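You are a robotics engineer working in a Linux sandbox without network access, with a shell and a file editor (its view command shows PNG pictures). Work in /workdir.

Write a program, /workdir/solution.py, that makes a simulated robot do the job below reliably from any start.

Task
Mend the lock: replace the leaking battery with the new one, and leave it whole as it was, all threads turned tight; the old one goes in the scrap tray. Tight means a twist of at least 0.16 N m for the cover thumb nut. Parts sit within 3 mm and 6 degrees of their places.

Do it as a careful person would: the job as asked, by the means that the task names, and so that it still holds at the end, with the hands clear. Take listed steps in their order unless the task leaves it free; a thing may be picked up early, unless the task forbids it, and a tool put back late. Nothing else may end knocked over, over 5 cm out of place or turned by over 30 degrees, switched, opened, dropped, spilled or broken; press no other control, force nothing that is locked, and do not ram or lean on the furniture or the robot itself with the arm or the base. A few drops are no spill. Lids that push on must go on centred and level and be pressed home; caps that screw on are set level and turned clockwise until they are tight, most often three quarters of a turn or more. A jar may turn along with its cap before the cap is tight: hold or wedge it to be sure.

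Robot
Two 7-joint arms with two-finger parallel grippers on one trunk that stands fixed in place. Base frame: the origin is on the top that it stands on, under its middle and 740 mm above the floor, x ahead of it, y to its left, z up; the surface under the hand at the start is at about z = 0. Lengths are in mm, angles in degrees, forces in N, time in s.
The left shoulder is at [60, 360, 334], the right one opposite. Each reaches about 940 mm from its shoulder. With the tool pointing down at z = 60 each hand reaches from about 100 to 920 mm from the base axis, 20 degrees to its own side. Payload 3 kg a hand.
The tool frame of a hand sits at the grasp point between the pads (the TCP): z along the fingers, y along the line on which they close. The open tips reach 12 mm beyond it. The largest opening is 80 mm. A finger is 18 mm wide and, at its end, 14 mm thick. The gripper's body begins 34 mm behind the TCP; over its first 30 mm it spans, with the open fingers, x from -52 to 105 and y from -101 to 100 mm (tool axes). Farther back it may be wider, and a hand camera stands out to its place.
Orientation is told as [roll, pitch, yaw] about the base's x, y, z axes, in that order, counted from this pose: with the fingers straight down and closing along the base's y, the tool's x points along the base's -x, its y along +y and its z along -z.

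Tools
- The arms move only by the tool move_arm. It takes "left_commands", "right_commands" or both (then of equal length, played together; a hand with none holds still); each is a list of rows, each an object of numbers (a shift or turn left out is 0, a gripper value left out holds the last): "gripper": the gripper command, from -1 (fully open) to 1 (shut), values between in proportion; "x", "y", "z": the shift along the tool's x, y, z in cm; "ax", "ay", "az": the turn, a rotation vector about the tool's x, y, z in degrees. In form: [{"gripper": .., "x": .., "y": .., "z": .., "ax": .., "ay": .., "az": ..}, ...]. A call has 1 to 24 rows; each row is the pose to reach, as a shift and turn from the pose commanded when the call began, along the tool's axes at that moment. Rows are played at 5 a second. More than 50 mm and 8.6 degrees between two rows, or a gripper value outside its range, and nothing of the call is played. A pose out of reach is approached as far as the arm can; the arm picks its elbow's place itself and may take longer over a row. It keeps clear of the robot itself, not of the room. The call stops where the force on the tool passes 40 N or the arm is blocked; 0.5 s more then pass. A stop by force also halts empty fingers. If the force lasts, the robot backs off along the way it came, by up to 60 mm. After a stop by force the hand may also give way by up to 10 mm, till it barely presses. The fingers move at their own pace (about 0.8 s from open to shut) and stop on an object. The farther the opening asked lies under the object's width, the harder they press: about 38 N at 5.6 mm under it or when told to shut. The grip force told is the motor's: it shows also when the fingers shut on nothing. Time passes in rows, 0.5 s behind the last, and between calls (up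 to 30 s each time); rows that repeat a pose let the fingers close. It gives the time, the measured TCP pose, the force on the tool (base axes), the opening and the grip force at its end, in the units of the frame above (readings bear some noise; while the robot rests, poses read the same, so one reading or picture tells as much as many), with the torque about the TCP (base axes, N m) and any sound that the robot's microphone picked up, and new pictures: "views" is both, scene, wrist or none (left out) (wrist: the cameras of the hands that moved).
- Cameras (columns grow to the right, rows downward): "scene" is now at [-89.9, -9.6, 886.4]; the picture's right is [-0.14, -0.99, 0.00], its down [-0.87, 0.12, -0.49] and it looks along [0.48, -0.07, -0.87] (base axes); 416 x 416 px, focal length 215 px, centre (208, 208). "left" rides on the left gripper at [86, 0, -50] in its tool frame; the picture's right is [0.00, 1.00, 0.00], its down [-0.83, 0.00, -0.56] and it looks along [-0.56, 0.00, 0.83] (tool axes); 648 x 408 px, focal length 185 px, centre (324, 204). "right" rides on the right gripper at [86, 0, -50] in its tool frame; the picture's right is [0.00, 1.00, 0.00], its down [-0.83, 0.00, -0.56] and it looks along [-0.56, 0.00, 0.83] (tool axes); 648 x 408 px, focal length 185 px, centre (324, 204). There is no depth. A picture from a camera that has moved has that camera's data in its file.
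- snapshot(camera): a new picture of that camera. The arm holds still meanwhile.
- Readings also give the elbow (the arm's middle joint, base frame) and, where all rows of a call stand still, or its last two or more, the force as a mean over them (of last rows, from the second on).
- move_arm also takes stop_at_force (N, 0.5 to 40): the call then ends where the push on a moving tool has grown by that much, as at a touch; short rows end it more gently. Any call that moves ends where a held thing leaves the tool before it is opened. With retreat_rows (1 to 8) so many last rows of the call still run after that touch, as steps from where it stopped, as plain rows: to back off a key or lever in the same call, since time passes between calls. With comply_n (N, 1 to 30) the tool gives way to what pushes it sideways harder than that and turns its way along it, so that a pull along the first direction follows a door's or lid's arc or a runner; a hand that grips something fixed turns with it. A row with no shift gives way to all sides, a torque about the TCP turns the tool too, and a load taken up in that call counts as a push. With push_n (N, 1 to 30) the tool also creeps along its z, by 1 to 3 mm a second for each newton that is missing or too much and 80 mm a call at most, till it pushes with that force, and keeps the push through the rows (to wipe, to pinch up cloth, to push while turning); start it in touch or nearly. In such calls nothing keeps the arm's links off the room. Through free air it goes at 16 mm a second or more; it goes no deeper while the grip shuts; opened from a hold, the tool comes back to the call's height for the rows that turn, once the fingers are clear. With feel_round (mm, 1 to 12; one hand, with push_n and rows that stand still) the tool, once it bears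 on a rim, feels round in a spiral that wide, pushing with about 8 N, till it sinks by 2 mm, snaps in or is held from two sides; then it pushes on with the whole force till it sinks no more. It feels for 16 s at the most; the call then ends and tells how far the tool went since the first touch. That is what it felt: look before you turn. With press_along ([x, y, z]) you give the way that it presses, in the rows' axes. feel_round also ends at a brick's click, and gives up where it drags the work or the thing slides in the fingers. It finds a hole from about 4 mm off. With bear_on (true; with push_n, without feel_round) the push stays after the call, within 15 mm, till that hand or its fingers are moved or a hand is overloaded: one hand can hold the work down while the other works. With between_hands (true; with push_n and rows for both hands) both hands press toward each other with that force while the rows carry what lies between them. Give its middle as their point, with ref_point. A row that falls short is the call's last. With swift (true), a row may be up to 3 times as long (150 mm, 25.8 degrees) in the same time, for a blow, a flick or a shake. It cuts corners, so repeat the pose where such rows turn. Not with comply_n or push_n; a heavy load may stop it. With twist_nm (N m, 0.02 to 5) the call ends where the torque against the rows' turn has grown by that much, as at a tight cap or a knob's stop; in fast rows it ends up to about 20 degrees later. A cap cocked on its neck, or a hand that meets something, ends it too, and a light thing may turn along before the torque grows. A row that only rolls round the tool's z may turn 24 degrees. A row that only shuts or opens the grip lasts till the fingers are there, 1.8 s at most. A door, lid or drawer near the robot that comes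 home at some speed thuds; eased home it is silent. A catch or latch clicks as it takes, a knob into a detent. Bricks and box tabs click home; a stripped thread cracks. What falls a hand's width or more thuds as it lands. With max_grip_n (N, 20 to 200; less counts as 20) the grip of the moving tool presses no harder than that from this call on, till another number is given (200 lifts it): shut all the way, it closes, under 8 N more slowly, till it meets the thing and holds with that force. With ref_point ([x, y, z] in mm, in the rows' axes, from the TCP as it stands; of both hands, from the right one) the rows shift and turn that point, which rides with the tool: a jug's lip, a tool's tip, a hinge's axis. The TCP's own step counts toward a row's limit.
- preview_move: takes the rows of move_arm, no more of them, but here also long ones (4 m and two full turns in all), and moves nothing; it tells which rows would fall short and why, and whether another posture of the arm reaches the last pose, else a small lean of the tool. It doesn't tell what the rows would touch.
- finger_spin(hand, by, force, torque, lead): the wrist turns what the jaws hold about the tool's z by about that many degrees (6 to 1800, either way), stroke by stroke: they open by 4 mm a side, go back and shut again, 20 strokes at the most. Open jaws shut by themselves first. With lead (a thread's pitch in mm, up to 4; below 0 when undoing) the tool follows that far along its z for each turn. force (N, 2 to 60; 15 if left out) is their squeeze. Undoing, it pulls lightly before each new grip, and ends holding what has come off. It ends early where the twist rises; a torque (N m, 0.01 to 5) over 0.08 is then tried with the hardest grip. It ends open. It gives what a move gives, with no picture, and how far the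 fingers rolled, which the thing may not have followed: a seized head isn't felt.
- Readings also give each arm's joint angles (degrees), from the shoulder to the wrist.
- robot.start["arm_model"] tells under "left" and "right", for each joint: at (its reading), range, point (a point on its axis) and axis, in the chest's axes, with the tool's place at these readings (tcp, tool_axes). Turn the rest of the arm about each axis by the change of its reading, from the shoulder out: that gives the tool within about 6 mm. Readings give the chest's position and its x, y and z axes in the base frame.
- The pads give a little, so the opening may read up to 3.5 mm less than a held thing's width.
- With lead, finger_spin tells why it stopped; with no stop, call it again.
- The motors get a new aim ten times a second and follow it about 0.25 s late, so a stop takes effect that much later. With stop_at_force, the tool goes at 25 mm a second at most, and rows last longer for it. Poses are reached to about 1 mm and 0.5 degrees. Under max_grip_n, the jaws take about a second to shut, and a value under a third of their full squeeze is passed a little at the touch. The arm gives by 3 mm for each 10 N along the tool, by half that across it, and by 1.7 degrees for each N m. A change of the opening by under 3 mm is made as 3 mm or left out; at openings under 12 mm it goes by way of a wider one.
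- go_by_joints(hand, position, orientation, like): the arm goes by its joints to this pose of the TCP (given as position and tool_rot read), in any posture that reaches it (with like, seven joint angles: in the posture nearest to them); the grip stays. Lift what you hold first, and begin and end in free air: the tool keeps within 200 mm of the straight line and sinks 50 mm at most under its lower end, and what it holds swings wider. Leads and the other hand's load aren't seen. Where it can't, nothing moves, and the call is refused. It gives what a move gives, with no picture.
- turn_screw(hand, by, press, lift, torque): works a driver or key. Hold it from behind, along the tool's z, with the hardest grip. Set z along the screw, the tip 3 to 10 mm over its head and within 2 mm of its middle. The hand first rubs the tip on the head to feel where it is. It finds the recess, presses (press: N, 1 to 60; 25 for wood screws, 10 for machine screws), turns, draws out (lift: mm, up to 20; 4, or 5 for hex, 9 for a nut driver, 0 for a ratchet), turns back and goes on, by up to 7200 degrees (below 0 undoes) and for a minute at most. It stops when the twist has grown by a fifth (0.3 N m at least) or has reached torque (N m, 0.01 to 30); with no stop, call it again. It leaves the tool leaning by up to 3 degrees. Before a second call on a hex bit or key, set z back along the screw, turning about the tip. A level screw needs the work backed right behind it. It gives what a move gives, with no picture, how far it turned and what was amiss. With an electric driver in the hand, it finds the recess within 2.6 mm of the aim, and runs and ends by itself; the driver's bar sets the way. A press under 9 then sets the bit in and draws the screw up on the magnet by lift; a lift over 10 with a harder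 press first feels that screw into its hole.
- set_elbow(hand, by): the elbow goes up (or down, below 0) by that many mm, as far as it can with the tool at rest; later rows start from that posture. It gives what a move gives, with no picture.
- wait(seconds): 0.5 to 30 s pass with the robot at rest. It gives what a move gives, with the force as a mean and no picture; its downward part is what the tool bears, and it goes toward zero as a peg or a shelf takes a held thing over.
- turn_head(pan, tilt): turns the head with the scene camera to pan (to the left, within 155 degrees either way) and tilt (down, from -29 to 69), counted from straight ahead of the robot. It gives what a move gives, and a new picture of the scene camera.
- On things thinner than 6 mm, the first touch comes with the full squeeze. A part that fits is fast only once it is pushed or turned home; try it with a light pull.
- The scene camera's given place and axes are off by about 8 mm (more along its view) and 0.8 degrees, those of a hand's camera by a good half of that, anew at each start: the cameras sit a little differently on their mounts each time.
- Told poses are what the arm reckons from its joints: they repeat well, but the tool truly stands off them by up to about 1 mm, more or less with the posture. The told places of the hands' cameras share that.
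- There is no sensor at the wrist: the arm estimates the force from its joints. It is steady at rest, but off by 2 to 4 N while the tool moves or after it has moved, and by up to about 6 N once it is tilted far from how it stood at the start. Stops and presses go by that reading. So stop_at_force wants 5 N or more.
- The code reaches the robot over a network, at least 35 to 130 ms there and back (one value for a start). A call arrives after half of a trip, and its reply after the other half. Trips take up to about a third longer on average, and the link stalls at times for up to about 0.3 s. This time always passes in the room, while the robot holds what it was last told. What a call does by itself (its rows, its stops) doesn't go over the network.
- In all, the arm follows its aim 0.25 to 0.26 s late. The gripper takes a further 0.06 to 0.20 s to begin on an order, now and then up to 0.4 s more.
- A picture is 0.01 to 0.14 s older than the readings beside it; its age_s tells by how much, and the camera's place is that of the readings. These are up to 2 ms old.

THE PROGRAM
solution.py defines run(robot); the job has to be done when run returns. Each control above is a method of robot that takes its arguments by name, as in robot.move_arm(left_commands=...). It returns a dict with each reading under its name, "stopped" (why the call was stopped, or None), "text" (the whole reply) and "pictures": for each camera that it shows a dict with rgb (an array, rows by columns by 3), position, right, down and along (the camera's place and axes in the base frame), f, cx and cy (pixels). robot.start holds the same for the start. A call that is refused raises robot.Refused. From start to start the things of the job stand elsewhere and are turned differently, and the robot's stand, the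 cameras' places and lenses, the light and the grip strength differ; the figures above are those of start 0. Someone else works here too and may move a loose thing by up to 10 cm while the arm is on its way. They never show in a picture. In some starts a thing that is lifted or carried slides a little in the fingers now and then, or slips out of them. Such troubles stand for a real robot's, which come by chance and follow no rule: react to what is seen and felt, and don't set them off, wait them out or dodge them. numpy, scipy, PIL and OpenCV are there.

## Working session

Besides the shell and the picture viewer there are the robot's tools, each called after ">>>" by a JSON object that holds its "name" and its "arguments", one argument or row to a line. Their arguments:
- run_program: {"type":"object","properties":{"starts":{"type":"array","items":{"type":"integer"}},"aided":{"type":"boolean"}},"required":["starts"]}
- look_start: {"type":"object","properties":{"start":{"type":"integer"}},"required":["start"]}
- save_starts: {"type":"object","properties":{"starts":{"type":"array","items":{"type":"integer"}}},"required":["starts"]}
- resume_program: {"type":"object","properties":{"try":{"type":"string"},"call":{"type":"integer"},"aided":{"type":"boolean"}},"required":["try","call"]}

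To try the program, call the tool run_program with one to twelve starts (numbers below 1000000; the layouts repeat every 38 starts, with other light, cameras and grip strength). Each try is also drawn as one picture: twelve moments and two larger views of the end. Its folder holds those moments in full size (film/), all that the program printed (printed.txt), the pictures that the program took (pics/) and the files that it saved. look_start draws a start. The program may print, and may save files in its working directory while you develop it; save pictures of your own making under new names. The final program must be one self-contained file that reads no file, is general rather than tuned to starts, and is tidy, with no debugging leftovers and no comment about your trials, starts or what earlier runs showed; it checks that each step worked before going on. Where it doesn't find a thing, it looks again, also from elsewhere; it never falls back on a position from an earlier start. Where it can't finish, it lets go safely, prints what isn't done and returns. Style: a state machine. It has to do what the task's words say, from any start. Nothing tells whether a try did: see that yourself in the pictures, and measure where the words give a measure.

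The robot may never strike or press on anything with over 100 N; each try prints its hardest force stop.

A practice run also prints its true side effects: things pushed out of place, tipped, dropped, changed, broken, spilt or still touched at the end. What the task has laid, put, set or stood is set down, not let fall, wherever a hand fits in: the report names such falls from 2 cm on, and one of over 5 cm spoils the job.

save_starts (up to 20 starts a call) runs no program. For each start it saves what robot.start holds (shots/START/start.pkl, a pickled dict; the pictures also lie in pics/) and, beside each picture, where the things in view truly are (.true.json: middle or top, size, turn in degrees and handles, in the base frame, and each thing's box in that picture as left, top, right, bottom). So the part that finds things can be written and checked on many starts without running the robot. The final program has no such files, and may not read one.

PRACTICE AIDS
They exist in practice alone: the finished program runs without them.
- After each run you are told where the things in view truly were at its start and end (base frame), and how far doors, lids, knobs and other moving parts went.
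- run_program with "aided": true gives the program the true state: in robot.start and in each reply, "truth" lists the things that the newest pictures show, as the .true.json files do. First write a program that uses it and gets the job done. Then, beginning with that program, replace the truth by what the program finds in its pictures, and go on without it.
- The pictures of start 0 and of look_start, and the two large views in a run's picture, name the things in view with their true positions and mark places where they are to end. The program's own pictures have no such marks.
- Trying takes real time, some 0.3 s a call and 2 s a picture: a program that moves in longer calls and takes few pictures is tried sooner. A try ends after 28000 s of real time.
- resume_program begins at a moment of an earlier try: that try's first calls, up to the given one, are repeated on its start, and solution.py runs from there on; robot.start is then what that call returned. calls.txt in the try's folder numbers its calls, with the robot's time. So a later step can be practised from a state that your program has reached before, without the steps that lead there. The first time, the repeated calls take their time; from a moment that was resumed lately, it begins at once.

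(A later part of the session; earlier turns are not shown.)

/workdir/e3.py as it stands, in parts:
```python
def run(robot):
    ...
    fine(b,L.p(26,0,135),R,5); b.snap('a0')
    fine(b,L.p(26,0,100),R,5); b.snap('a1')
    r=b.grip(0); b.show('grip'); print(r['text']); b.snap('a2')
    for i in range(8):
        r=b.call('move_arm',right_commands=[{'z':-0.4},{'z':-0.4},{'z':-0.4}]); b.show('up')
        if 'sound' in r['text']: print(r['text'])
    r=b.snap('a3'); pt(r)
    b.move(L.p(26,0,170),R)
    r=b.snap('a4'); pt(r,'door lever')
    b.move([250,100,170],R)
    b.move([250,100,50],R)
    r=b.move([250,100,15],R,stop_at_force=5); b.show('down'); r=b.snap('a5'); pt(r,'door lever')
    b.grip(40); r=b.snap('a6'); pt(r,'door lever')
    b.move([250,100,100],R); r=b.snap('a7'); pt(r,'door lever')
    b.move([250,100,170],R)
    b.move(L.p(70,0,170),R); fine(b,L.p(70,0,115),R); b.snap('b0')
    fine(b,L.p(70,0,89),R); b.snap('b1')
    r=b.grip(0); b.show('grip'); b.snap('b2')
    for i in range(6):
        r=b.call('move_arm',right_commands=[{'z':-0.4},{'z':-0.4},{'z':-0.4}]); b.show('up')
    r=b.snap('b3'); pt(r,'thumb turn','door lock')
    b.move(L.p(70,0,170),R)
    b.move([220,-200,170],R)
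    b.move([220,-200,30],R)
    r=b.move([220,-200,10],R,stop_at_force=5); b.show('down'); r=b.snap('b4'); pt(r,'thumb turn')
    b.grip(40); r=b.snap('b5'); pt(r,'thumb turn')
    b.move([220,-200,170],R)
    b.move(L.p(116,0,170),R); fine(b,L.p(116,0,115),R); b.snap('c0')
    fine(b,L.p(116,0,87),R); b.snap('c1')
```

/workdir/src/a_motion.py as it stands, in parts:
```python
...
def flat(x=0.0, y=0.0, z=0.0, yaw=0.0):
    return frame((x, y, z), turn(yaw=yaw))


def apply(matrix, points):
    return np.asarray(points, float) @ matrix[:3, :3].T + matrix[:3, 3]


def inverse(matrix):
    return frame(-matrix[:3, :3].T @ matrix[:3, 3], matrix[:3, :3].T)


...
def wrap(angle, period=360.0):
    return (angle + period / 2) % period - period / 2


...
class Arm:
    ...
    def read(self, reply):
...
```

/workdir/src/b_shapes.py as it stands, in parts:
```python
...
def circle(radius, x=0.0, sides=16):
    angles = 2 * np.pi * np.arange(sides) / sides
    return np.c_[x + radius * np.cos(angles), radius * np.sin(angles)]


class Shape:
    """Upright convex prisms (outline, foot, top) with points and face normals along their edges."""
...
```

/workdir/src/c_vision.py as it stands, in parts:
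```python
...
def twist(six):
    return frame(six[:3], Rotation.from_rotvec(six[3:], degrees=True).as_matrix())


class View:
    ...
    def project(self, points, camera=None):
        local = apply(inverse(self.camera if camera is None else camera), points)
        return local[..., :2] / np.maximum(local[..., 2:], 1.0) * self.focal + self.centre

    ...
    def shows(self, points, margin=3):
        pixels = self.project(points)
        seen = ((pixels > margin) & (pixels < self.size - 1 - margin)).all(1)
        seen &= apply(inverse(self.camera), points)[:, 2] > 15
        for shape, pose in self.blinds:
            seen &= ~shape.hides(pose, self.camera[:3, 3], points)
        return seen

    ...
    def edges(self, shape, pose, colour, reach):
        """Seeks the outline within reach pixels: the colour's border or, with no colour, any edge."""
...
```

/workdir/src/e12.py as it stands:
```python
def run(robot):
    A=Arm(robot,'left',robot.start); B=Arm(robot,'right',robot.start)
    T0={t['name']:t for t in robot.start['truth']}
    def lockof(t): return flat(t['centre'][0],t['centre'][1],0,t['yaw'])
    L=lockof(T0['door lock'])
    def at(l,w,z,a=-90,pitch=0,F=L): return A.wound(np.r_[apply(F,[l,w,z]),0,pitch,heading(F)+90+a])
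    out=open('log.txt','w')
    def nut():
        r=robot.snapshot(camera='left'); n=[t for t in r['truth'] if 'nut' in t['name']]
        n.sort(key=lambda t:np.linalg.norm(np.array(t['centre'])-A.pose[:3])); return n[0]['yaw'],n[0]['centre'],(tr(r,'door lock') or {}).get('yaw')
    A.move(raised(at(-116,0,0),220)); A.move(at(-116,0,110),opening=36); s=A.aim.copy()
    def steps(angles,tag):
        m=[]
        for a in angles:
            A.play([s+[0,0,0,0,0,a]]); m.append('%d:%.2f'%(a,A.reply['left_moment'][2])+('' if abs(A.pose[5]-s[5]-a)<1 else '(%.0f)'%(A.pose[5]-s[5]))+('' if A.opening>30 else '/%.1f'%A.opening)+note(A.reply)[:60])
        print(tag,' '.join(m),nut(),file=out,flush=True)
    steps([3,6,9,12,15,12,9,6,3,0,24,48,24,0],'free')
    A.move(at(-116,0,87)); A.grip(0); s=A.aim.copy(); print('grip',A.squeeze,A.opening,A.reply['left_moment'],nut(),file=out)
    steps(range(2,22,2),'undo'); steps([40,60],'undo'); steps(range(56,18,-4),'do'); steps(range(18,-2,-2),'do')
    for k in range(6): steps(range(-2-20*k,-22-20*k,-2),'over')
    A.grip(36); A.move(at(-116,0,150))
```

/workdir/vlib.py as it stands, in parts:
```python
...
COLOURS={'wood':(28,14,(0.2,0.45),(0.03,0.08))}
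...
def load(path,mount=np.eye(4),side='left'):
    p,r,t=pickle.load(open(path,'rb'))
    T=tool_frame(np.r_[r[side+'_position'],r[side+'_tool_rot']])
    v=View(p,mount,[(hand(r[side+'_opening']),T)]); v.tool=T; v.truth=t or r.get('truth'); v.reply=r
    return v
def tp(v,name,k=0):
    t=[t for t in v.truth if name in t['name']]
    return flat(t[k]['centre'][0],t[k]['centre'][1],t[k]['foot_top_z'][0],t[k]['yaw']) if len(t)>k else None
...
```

View /workdir/v/a.png

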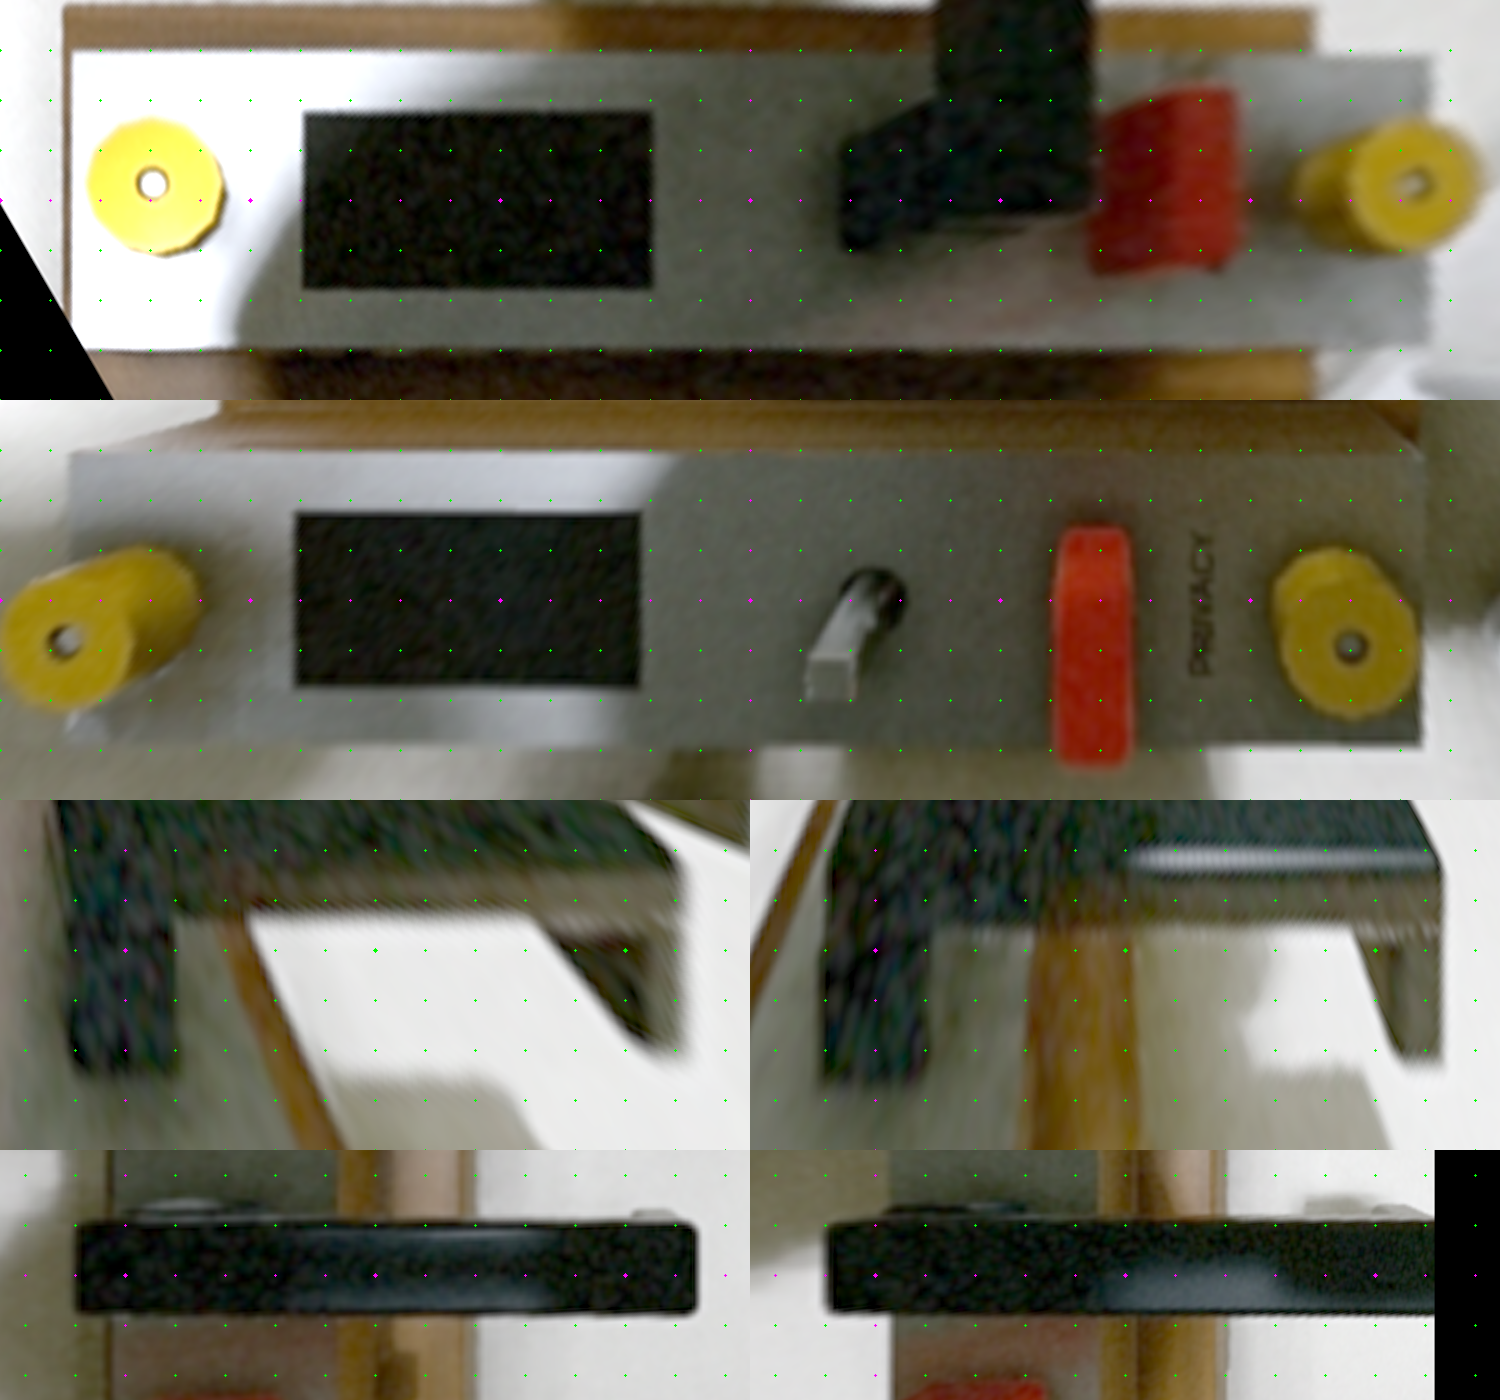

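```bash
cd /workdir; cat > t.py <<'E'
exec(open('vlib.py').read())
import json,collections
acc=collections.defaultdict(list)
for s in (2,6,7,9,13,14,16,17,20,24,26,36):
    v=load(f'runs/012_start{s}/k3.pkl'); T=v.truth
    nuts=[np.array(t['centre']) for t in T if 'nut' in t['name']]; L=tp(v,'door lock')
    if len(nuts)<2: continue
    nuts.sort(key=lambda n:apply(inverse(L),n)[0]); d=nuts[1]-nuts[0]; c=(nuts[0]+nuts[1])/2
    F=flat(c[0],c[1],0,np.degrees(np.arctan2(d[1],d[0]))); acc['span'].append([np.linalg.norm(d),0,0])
    for t in T:
        if t['name'] in('door lock','door lever','thumb turn','lock cover'): acc[t['name']].append(apply(inverse(F),t['centre']))
for k,a in acc.items(): print(k,np.round(np.mean(a,0),2),np.round(np.std(a,0),2))
COLOURS.update(yellow=(49,9,(0.15,0.4),(0.08,0.16)),black=(0,200,(-2,-1),(0.3,0.15)),red=(2,10,(0.2,0.45),(0.05,0.12)))
COVER=Shape(box(270,58,37,73)); LEV=Shape(box(24,128,74,116,26,52)); NUTS=Shape((circle(12.3,-116),73,87),(circle(12.3,116),73,87))
def cal(s,bh=37,bf=0,wz=74,wl=70,ww=35,wx=-55,nr=12.3,nt=87,bl=300,bw=110,show=False):
    BLOCK=Shape(box(bl,bw,bf,bh)); WIN=Shape(box(wl,ww,wz,wz,wx)); NUTS=Shape((circle(nr,-116),73,nt),(circle(nr,116),73,nt))
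    V=VV[s]
    L=tp(V[3],'door lock')
    for v in V: v.blinds=v.blinds[:1]+[(COVER,L),(LEV,L)]; v.camera=v.told
    P,M=fit(V,[(r,[(BLOCK,'wood'),(NUTS,'yellow')]) for r in (20,12,6,3)]+[(r,[(BLOCK,None),(NUTS,None),(WIN,None)]) for r in (2,1.5)],L,[20,20,0,0,0,5],mount_doubt=[8,8,8,1,1,1])
    out=[]
    for sh in (BLOCK,NUTS,WIN):
        res=[]
        for v in V:
            l,p,n=v.edges(sh,P,None,2); res.append(((v.project(apply(P,l))-p)*n).sum(1))
        out.append(np.concatenate(res))
    nuts=sorted([t['centre'] for t in V[3].truth if 'nut' in t['name']],key=lambda n:apply(inverse(L),n)[0])
    e=apply(inverse(P),nuts)[:,:2]-[[-116,0],[116,0]] if len(nuts)==2 else np.zeros((2,2))
    if show: print(s,np.round(e,1).tolist(),'mount',np.round(M[:3,3],1),np.round(Rotation.from_matrix(M[:3,:3]).as_rotvec(degrees=True),2),['%.2f/%.2f'%(np.median(r),np.median(np.abs(r))) for r in out])
    return np.log1p((np.concatenate(out)/0.3)**2).mean()
S=(2,6,7,9,13,14,16,17,20,24,26,36)
VV={s:[load(f'runs/012_start{s}/k{i}.pkl') for i in range(4)] for s in S}
print(np.mean([cal(s,show=True) for s in S]))
for k,vals in dict(bh=(36,38),bf=(1.5,),wz=(73,75),wl=(69,),ww=(34,),wx=(-55.7,-54.3),nr=(12,12.6),nt=(86,),bl=(299,),bw=(109,)).items():
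    print(k,[(x,round(np.mean([cal(s,**{k:x}) for s in S[::2]]),3)) for x in vals])
print(np.mean([cal(s) for s in S[::2]]))
E
python3 t.py
```

```text
span [232.07   0.     0.  ] [0.28 0.   0.  ]
door lock [ 0.12  0.12 48.  ] [0.29 0.34 0.  ]
lock cover [ 0.12  0.12 55.  ] [0.29 0.34 0.  ]
thumb turn [7.003e+01 4.000e-02 8.500e+01] [0.31 0.22 0.  ]
door lever [25.87 51.62 95.  ] [0.32 0.25 0.  ]
2 [[-0.4, 0.4], [-0.4, 1.0]] mount [-6.4 -1.1  1. ] [ 0.99 -0.14  0.23] ['0.15/0.24', '-0.37/0.63', '-0.16/0.24']
6 [[-1.3, 1.3], [-0.9, 0.7]] mount [ 1.3  0.6 -3. ] [ 0.64 -0.48 -0.09] ['0.41/0.56', '-0.09/0.62', '-0.02/0.24']
7 [[0.2, 0.6], [0.4, 1.2]] mount [-0.8 -0.2 -1. ] [ 0.24  0.08 -0.37] ['0.23/0.36', '-0.12/0.56', '-0.21/0.25']
9 [[0.2, -0.1], [0.2, -0.3]] mount [2.4 4.2 8.2] [0.03 0.01 0.14] ['0.23/0.39', '-0.38/0.66', '-0.23/0.28']
13 [[-0.9, -0.3], [-0.7, -0.3]] mount [ 1.8  3.8 -9. ] [-0.22  0.26  0.03] ['0.24/0.39', '-0.10/0.51', '-0.24/0.30']
14 [[-0.6, 0.2], [-0.2, 0.0]] mount [ 2.4 -2.8  4.5] [ 0.07  0.32 -0.41] ['0.15/0.32', '-0.15/0.58', '-0.12/0.25']
16 [[1.2, 0.1], [0.9, -0.0]] mount [ 2.5  5.6 -4.5] [ 0.29  0.15 -0.39] ['0.15/0.26', '-0.15/0.47', '-0.24/0.30']
17 [[0.1, 1.5], [0.6, 0.7]] mount [5.1 1.9 0.5] [ 0.58 -0.18 -0.26] ['0.26/0.50', '0.21/0.69', '-0.04/0.18']
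20 [[-0.1, -0.3], [0.0, -0.3]] mount [ 1.8  2.2 -1.6] [0.77 0.11 0.46] ['0.23/0.30', '-0.10/0.44', '-0.22/0.29']
24 [[0.0, 0.4], [0.0, 0.7]] mount [ 1.1  2.8 -2. ] [ 0.54  0.26 -0.06] ['0.22/0.44', '-0.03/0.43', '-0.30/0.35']
26 [[0.1, 1.1], [-0.1, 0.9]] mount [ 1.5  2.8 -5.8] [ 0.24 -0.32  0.  ] ['0.11/0.34', '-0.04/0.47', '-0.17/0.30']
36 [[0.9, -0.6], [0.5, 1.4]] mount [-1.6  2.7 15. ] [-0.46 -0.14  0.4 ] ['0.27/0.42', '-0.02/0.45', '-0.16/0.30']
1.080425304441608
bh [(36, np.float64(0.885)), (38, np.float64(1.191))]
bf [(1.5, np.float64(0.991))]
wz [(73, np.float64(1.045)), (75, np.float64(1.071))]
wl [(69, np.float64(1.079))]
ww [(34, np.float64(1.279))]
wx [(-55.7, np.float64(1.083)), (-54.3, np.float64(1.056))]
nr [(12, np.float64(1.067)), (12.6, np.float64(0.969))]
nt [(86, np.float64(1.117))]
bl [(299, np.float64(0.958))]
bw [(109, np.float64(0.937))]
1.0017108679094457
```

```bash
cd /workdir; cat > t.py <<'E'
exec(open('vlib.py').read())
COLOURS.update(yellow=(49,9,(0.15,0.4),(0.08,0.16)))
S=(2,6,7,9,13,14,16,17,20,24,26,36)
VV={s:[load(f'runs/012_start{s}/k{i}.pkl') for i in range(4)] for s in S}
COVER=Shape(box(270,58,37,73)); LEV=Shape(box(24,128,74,116,26,52))
D=dict(bh=36,bf=0.5,bl=300,bw=110,wz=73.5,wl=70,ww=35,wx=-55,nr=12.5,nt=87,nf=73.01,cl=270,cw=58,ch=73,dil=0.01)
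def shapes(D): return [Shape(box(D['bl'],D['bw'],D['bf'],D['bh'])),Shape((circle(D['nr'],-116),D['nf'],D['nt']),(circle(D['nr'],116),D['nf'],D['nt'])),Shape(box(D['wl'],D['ww'],D['wz'],D['wz'],D['wx'])),Shape(box(D['cl'],D['cw'],D['ch'],D['ch']))]
def warp(k,l,D,E):
    l=l.copy()
    if k==0: l[:,0]*=E['bl']/D['bl']; l[:,1]*=E['bw']/D['bw']; l[:,2]=E['bf']+(l[:,2]-D['bf'])/(D['bh']-D['bf'])*(E['bh']-E['bf'])
    if k==1: c=np.sign(l[:,0])*116; l[:,0]=c+(l[:,0]-c)*E['nr']/D['nr']; l[:,1]*=E['nr']/D['nr']; l[:,2]=E['nf']+(l[:,2]-D['nf'])/(D['nt']-D['nf'])*(E['nt']-E['nf'])
    if k==2: l[:,0]=E['wx']+(l[:,0]-D['wx'])*E['wl']/D['wl']; l[:,1]*=E['ww']/D['ww']; l[:,2]=E['wz']
    if k==3: l[:,0]*=E['cl']/D['cl']; l[:,1]*=E['cw']/D['cw']; l[:,2]=E['ch']
    return l
for it in range(2):
    SH=shapes(D); data=[]
    for s in S:
        V=VV[s]; L=tp(V[3],'door lock')
        for v in V: v.blinds=v.blinds[:1]+[(COVER,L),(LEV,L)]; v.camera=v.told
        P,M=fit(V,[(r,[(SH[0],'wood'),(SH[1],'yellow')]) for r in (20,12,6,3)]+[(r,[(x,None) for x in SH]) for r in (2,1.5)],L,[20,20,0,0,0,5],mount_doubt=[8,8,8,1,1,1])
        data.append((P,[(v,k,v.edges(x,P,None,1.5)) for v in V for k,x in enumerate(SH)],M))
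    keys=[k for k in D if k not in('nt',)]
    def one(d,x,E,split=False):
        P=twist([0,0,0,0,0,0])@d[0]@twist([x[0],x[1],0,0,0,x[2]]); M=twist(x[3:9])
        r=[((v.project(apply(P,warp(k,l,D,E)),v.camera@M)-p)*n).sum(1)+E['dil'] for v,k,(l,p,n) in d[1]]
        return r if split else np.concatenate(r)
    def res(x):
        E={**D,**dict(zip(keys,x[:len(keys)]))}; return np.concatenate([one(d,x[len(keys)+9*i:][:9],E) for i,d in enumerate(data)])
    x=least_squares(res,np.r_[[D[k] for k in keys],np.zeros(9*len(S))],loss='cauchy',f_scale=0.3,max_nfev=12).x
    E={**D,**dict(zip(keys,x[:len(keys)]))}; print({k:round(float(v),2) for k,v in E.items()})
    for i,d in enumerate(data):
        if it:
            y=x[len(keys)+9*i:][:9]; r=one(d,y,E,True); M=d[2]@twist(y[3:]); P=d[0]@twist([y[0],y[1],0,0,0,y[2]])
            nuts=sorted([t['centre'] for t in VV[S[i]][3].truth if 'nut' in t['name']],key=lambda n:apply(inverse(P),n)[0])
            print(S[i],np.round(apply(inverse(P),nuts)[:,:2]-[[-116,0],[116,0]],1).tolist(),np.round(M[:3,3],1),np.round(Rotation.from_matrix(M[:3,:3]).as_rotvec(degrees=True),2),['%.2f'%np.median(np.abs(np.concatenate(r[k::4]))) for k in range(4)])
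    D=E
E
time python3 t.py
```

```text
{'bh': 36.08, 'bf': -0.16, 'bl': 299.42, 'bw': 109.62, 'wz': 72.86, 'wl': 70.08, 'ww': 36.12, 'wx': -54.96, 'nr': 12.28, 'nt': 87.0, 'nf': 75.25, 'cl': 270.59, 'cw': 58.9, 'ch': 72.82, 'dil': -0.24}
{'bh': 36.11, 'bf': -0.31, 'bl': 299.37, 'bw': 109.56, 'wz': 72.92, 'wl': 70.06, 'ww': 36.1, 'wx': -54.96, 'nr': 12.29, 'nt': 87.0, 'nf': 76.27, 'cl': 270.55, 'cw': 58.88, 'ch': 72.85, 'dil': -0.23}
2 [[-0.6, 0.1], [-0.6, 0.7]] [-6.2 -2.1  2.2] [ 0.86 -0.13  0.26] ['0.16', '0.15', '0.12', '0.18']
6 [[-1.5, 1.0], [-1.1, 0.6]] [ 1.3 -0.3 -1.7] [ 0.5  -0.45 -0.04] ['0.36', '0.30', '0.17', '0.28']
7 [[0.1, 0.7], [0.3, 0.7]] [-0.8 -1.7  0. ] [-0.02  0.13 -0.46] ['0.17', '0.13', '0.08', '0.12']
9 [[0.0, 0.0], [0.1, -0.6]] [2.4 3.4 9.3] [-0.06  0.04  0.04] ['0.18', '0.14', '0.12', '0.16']
13 [[-1.0, -0.1], [-0.8, -0.8]] [ 1.7  2.4 -8.1] [-0.45  0.34 -0.05] ['0.22', '0.13', '0.11', '0.14']
14 [[-0.9, 0.0], [-0.4, -0.3]] [ 2.5 -4.5  5.6] [-0.29  0.36 -0.4 ] ['0.16', '0.19', '0.18', '0.21']
16 [[1.0, 0.2], [0.7, -0.4]] [ 2.4  4.5 -3.4] [ 0.08  0.22 -0.47] ['0.13', '0.14', '0.15', '0.17']
17 [[-0.1, 1.4], [0.4, 0.7]] [4.9 0.1 1.7] [ 0.18 -0.1  -0.27] ['0.28', '0.33', '0.20', '0.36']
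20 [[-0.3, -0.4], [-0.1, -0.6]] [ 2.   0.7 -0.6] [0.51 0.11 0.4 ] ['0.16', '0.16', '0.10', '0.21']
24 [[-0.2, 0.5], [-0.2, 0.2]] [ 1.2  1.3 -1.3] [ 0.21  0.29 -0.19] ['0.14', '0.14', '0.12', '0.18']
26 [[-0.2, 1.2], [-0.4, 0.5]] [ 1.4  1.5 -4.7] [-0.01 -0.26 -0.09] ['0.18', '0.20', '0.17', '0.17']
36 [[0.6, -0.6], [0.2, 1.0]] [-1.4  1.6 15.8] [-0.66 -0.15  0.32] ['0.20', '0.20', '0.13', '0.23']
real	0m42.465s
user	0m47.876s
sys	0m0.900s
```

```bash
cd /workdir; cat >> vlib.py <<'E'
COLOURS.update(yellow=(49,9,(0.15,0.4),(0.08,0.16)))
_B=Shape(box(299.5,109.5,0,36)); _C=Shape(box(270,58,37,73)); _L=Shape(box(24,128,74,116,26,52)); _N=Shape((circle(12.3,-116),73,87),(circle(12.3,116),73,87)); _W=Shape(box(70,36,73,73,-55))
def calib(d):
    import os
    f=f'{d}/mount.pkl'
    if os.path.exists(f): return pickle.load(open(f,'rb'))
    V=[load(f'{d}/k{i}.pkl') for i in range(4)]; L=tp(V[3],'door lock')
    for v in V: v.blinds+=[(_C,L),(_L,L)]
    r=fit(V,[(r,[(_B,'wood'),(_N,'yellow')]) for r in (20,12,6,3)]+[(r,[(x,None) for x in (_B,_N,_W)]) for r in (2,1.5)],L,[20,20,0,0,0,5],mount_doubt=[8,8,8,1,1,1])
    pickle.dump(r,open(f,'wb')); return r
E
cat > t.py <<'E'
exec(open('vlib.py').read())
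import collections,os
acc=collections.defaultdict(list)
def take(v,name,F,pts):
    P=apply(F,pts); ok=v.shows(P)
    if ok.sum()<3: return
    px=np.round(v.project(P[ok])).astype(int)
    acc[name].append(np.c_[wrap(v.hue[px[:,1],px[:,0]]-100)+100,v.saturation[px[:,1],px[:,0]],v.value[px[:,1],px[:,0]]])
def G(xs,ys,z): return np.array([[x,y,z] for x in xs for y in ys],float)
ls=np.linspace
runs=[(d,calib(d)[1]) for d in glob.glob('runs/012_*')]+[(d,calib('runs/011_start0')[1]) for d in ('runs/013_start0','runs/014_start0')]
for d,M in runs:
    for f in glob.glob(d+'/*.pkl'):
        b=os.path.basename(f)
        if 'scene' in b or 'mount' in b: continue
        v=load(f,np.eye(4),'right') if b.startswith('bat') else load(f,M)
        for t in v.truth:
            if 'centre' not in t or t['tilt']>3: continue
            F=flat(*t['centre'][:2],t['foot_top_z'][0],t['yaw']); n=t['name']
            if np.linalg.norm(F[:3,3]-v.camera[:3,3])>(330 if n not in('door lock',) else 300): continue
            if b.startswith('bat') and n not in('new battery','parts board'): continue
            if n=='door lock' and b[0]=='k': take(v,'wood',F,G(ls(-140,0,12),[-48,48],36)[:] if b[1] in'01' else G(ls(-140,0,12),[48],36)); take(v,'window',F,G(ls(-80,-30,6),[-10,0,10],73)); take(v,'table',F,G(ls(-100,0,6),[-100,100],0)) if b[1] in '01' else 0
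            if n=='door lever': take(v,n,F,G([-4,0,4],ls(-50,50,10),42))
            if n=='thumb turn' and b[0]!='k': take(v,n,F,G([-2,2],ls(-10,10,4),22))
            if 'nut' in n: take(v,n,F,G([-6,6],[-6,6],14))
            if 'clamp' in n and t['foot_top_z'][0]<2: take(v,n,F,G([-4,4],ls(-12,12,4),10))
            if 'leak' in n and t['foot_top_z'][0]<2: take(v,n,F,G(ls(-45,0,6),[-10,10],17))
            if n=='new battery': take(v,n,F,G(ls(15,40,4),[-3,3],17))
            if n=='parts board': take(v,n,F,G(ls(-50,50,5),[-25,25],8))
            if n=='scrap tray': take(v,n,F,G(ls(-30,30,5),[-15,15],20))
for k,a in acc.items():
    m=np.array([np.median(x,0) for x in a]); q=np.percentile(m,[0,3,15,50,85,97,100],axis=0)
    print('%-16s'%k,len(a),'H',np.round(q[:,0]).astype(int),'S',np.round(q[:,1],2),'V',np.round(q[:,2],2))
E
python3 t.py
```

```text
parts board      59 H [ 35  35  36  37  40 147 213] S [0.36 0.37 0.39 0.41 0.52 0.68 0.83] V [0.42 0.61 0.75 0.81 0.86 0.9  0.91]
thumb turn       227 H [ -3   0   2   5   7  10 168] S [0.4  0.61 0.79 0.9  0.94 0.95 0.96] V [0.04 0.22 0.26 0.34 0.83 1.11 1.27]
door lever       217 H [ 36  57 113 172 201 208 214] S [0.15 0.18 0.21 0.28 0.41 0.51 0.61] V [0.03 0.03 0.04 0.05 0.11 0.24 0.61]
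cover thumb nut  332 H [37 43 44 45 46 46 47] S [0.25 0.82 0.9  0.94 0.95 0.96 0.97] V [0.22 0.33 0.43 0.57 0.68 1.35 1.88]
wood             48 H [24 26 28 30 31 33 35] S [0.38 0.38 0.42 0.65 0.8  0.84 0.85] V [0.11 0.14 0.19 0.36 0.45 0.49 0.52]
window           48 H [ 36  43  61  92 185 209 216] S [0.13 0.16 0.22 0.27 0.38 0.43 0.46] V [0.03 0.03 0.03 0.04 0.04 0.08 0.1 ]
table            24 H [ 29  39  49  58 115 173 175] S [0.01 0.01 0.01 0.02 0.11 0.3  0.42] V [0.33 0.37 0.6  0.87 0.99 1.03 1.06]
new battery      36 H [213 213 213 215 218 220 220] S [0.59 0.64 0.73 0.88 0.94 0.94 0.94] V [0.77 0.83 0.95 0.98 1.02 1.06 1.1 ]
scrap tray       15 H [3 3 3 6 7 7 8] S [0.85 0.85 0.86 0.89 0.94 0.95 0.95] V [0.52 0.55 0.63 0.76 0.87 0.88 0.88]
battery clamp    5 H [22 23 27 31 32 32 32] S [0.57 0.61 0.77 0.91 0.95 0.97 0.97] V [0.5  0.53 0.66 1.15 1.17 1.19 1.19]
leaking battery  6 H [ 81  99 170 206 212 212 212] S [0.07 0.07 0.07 0.08 0.08 0.09 0.09] V [0.24 0.28 0.44 0.54 0.56 0.57 0.58]
```

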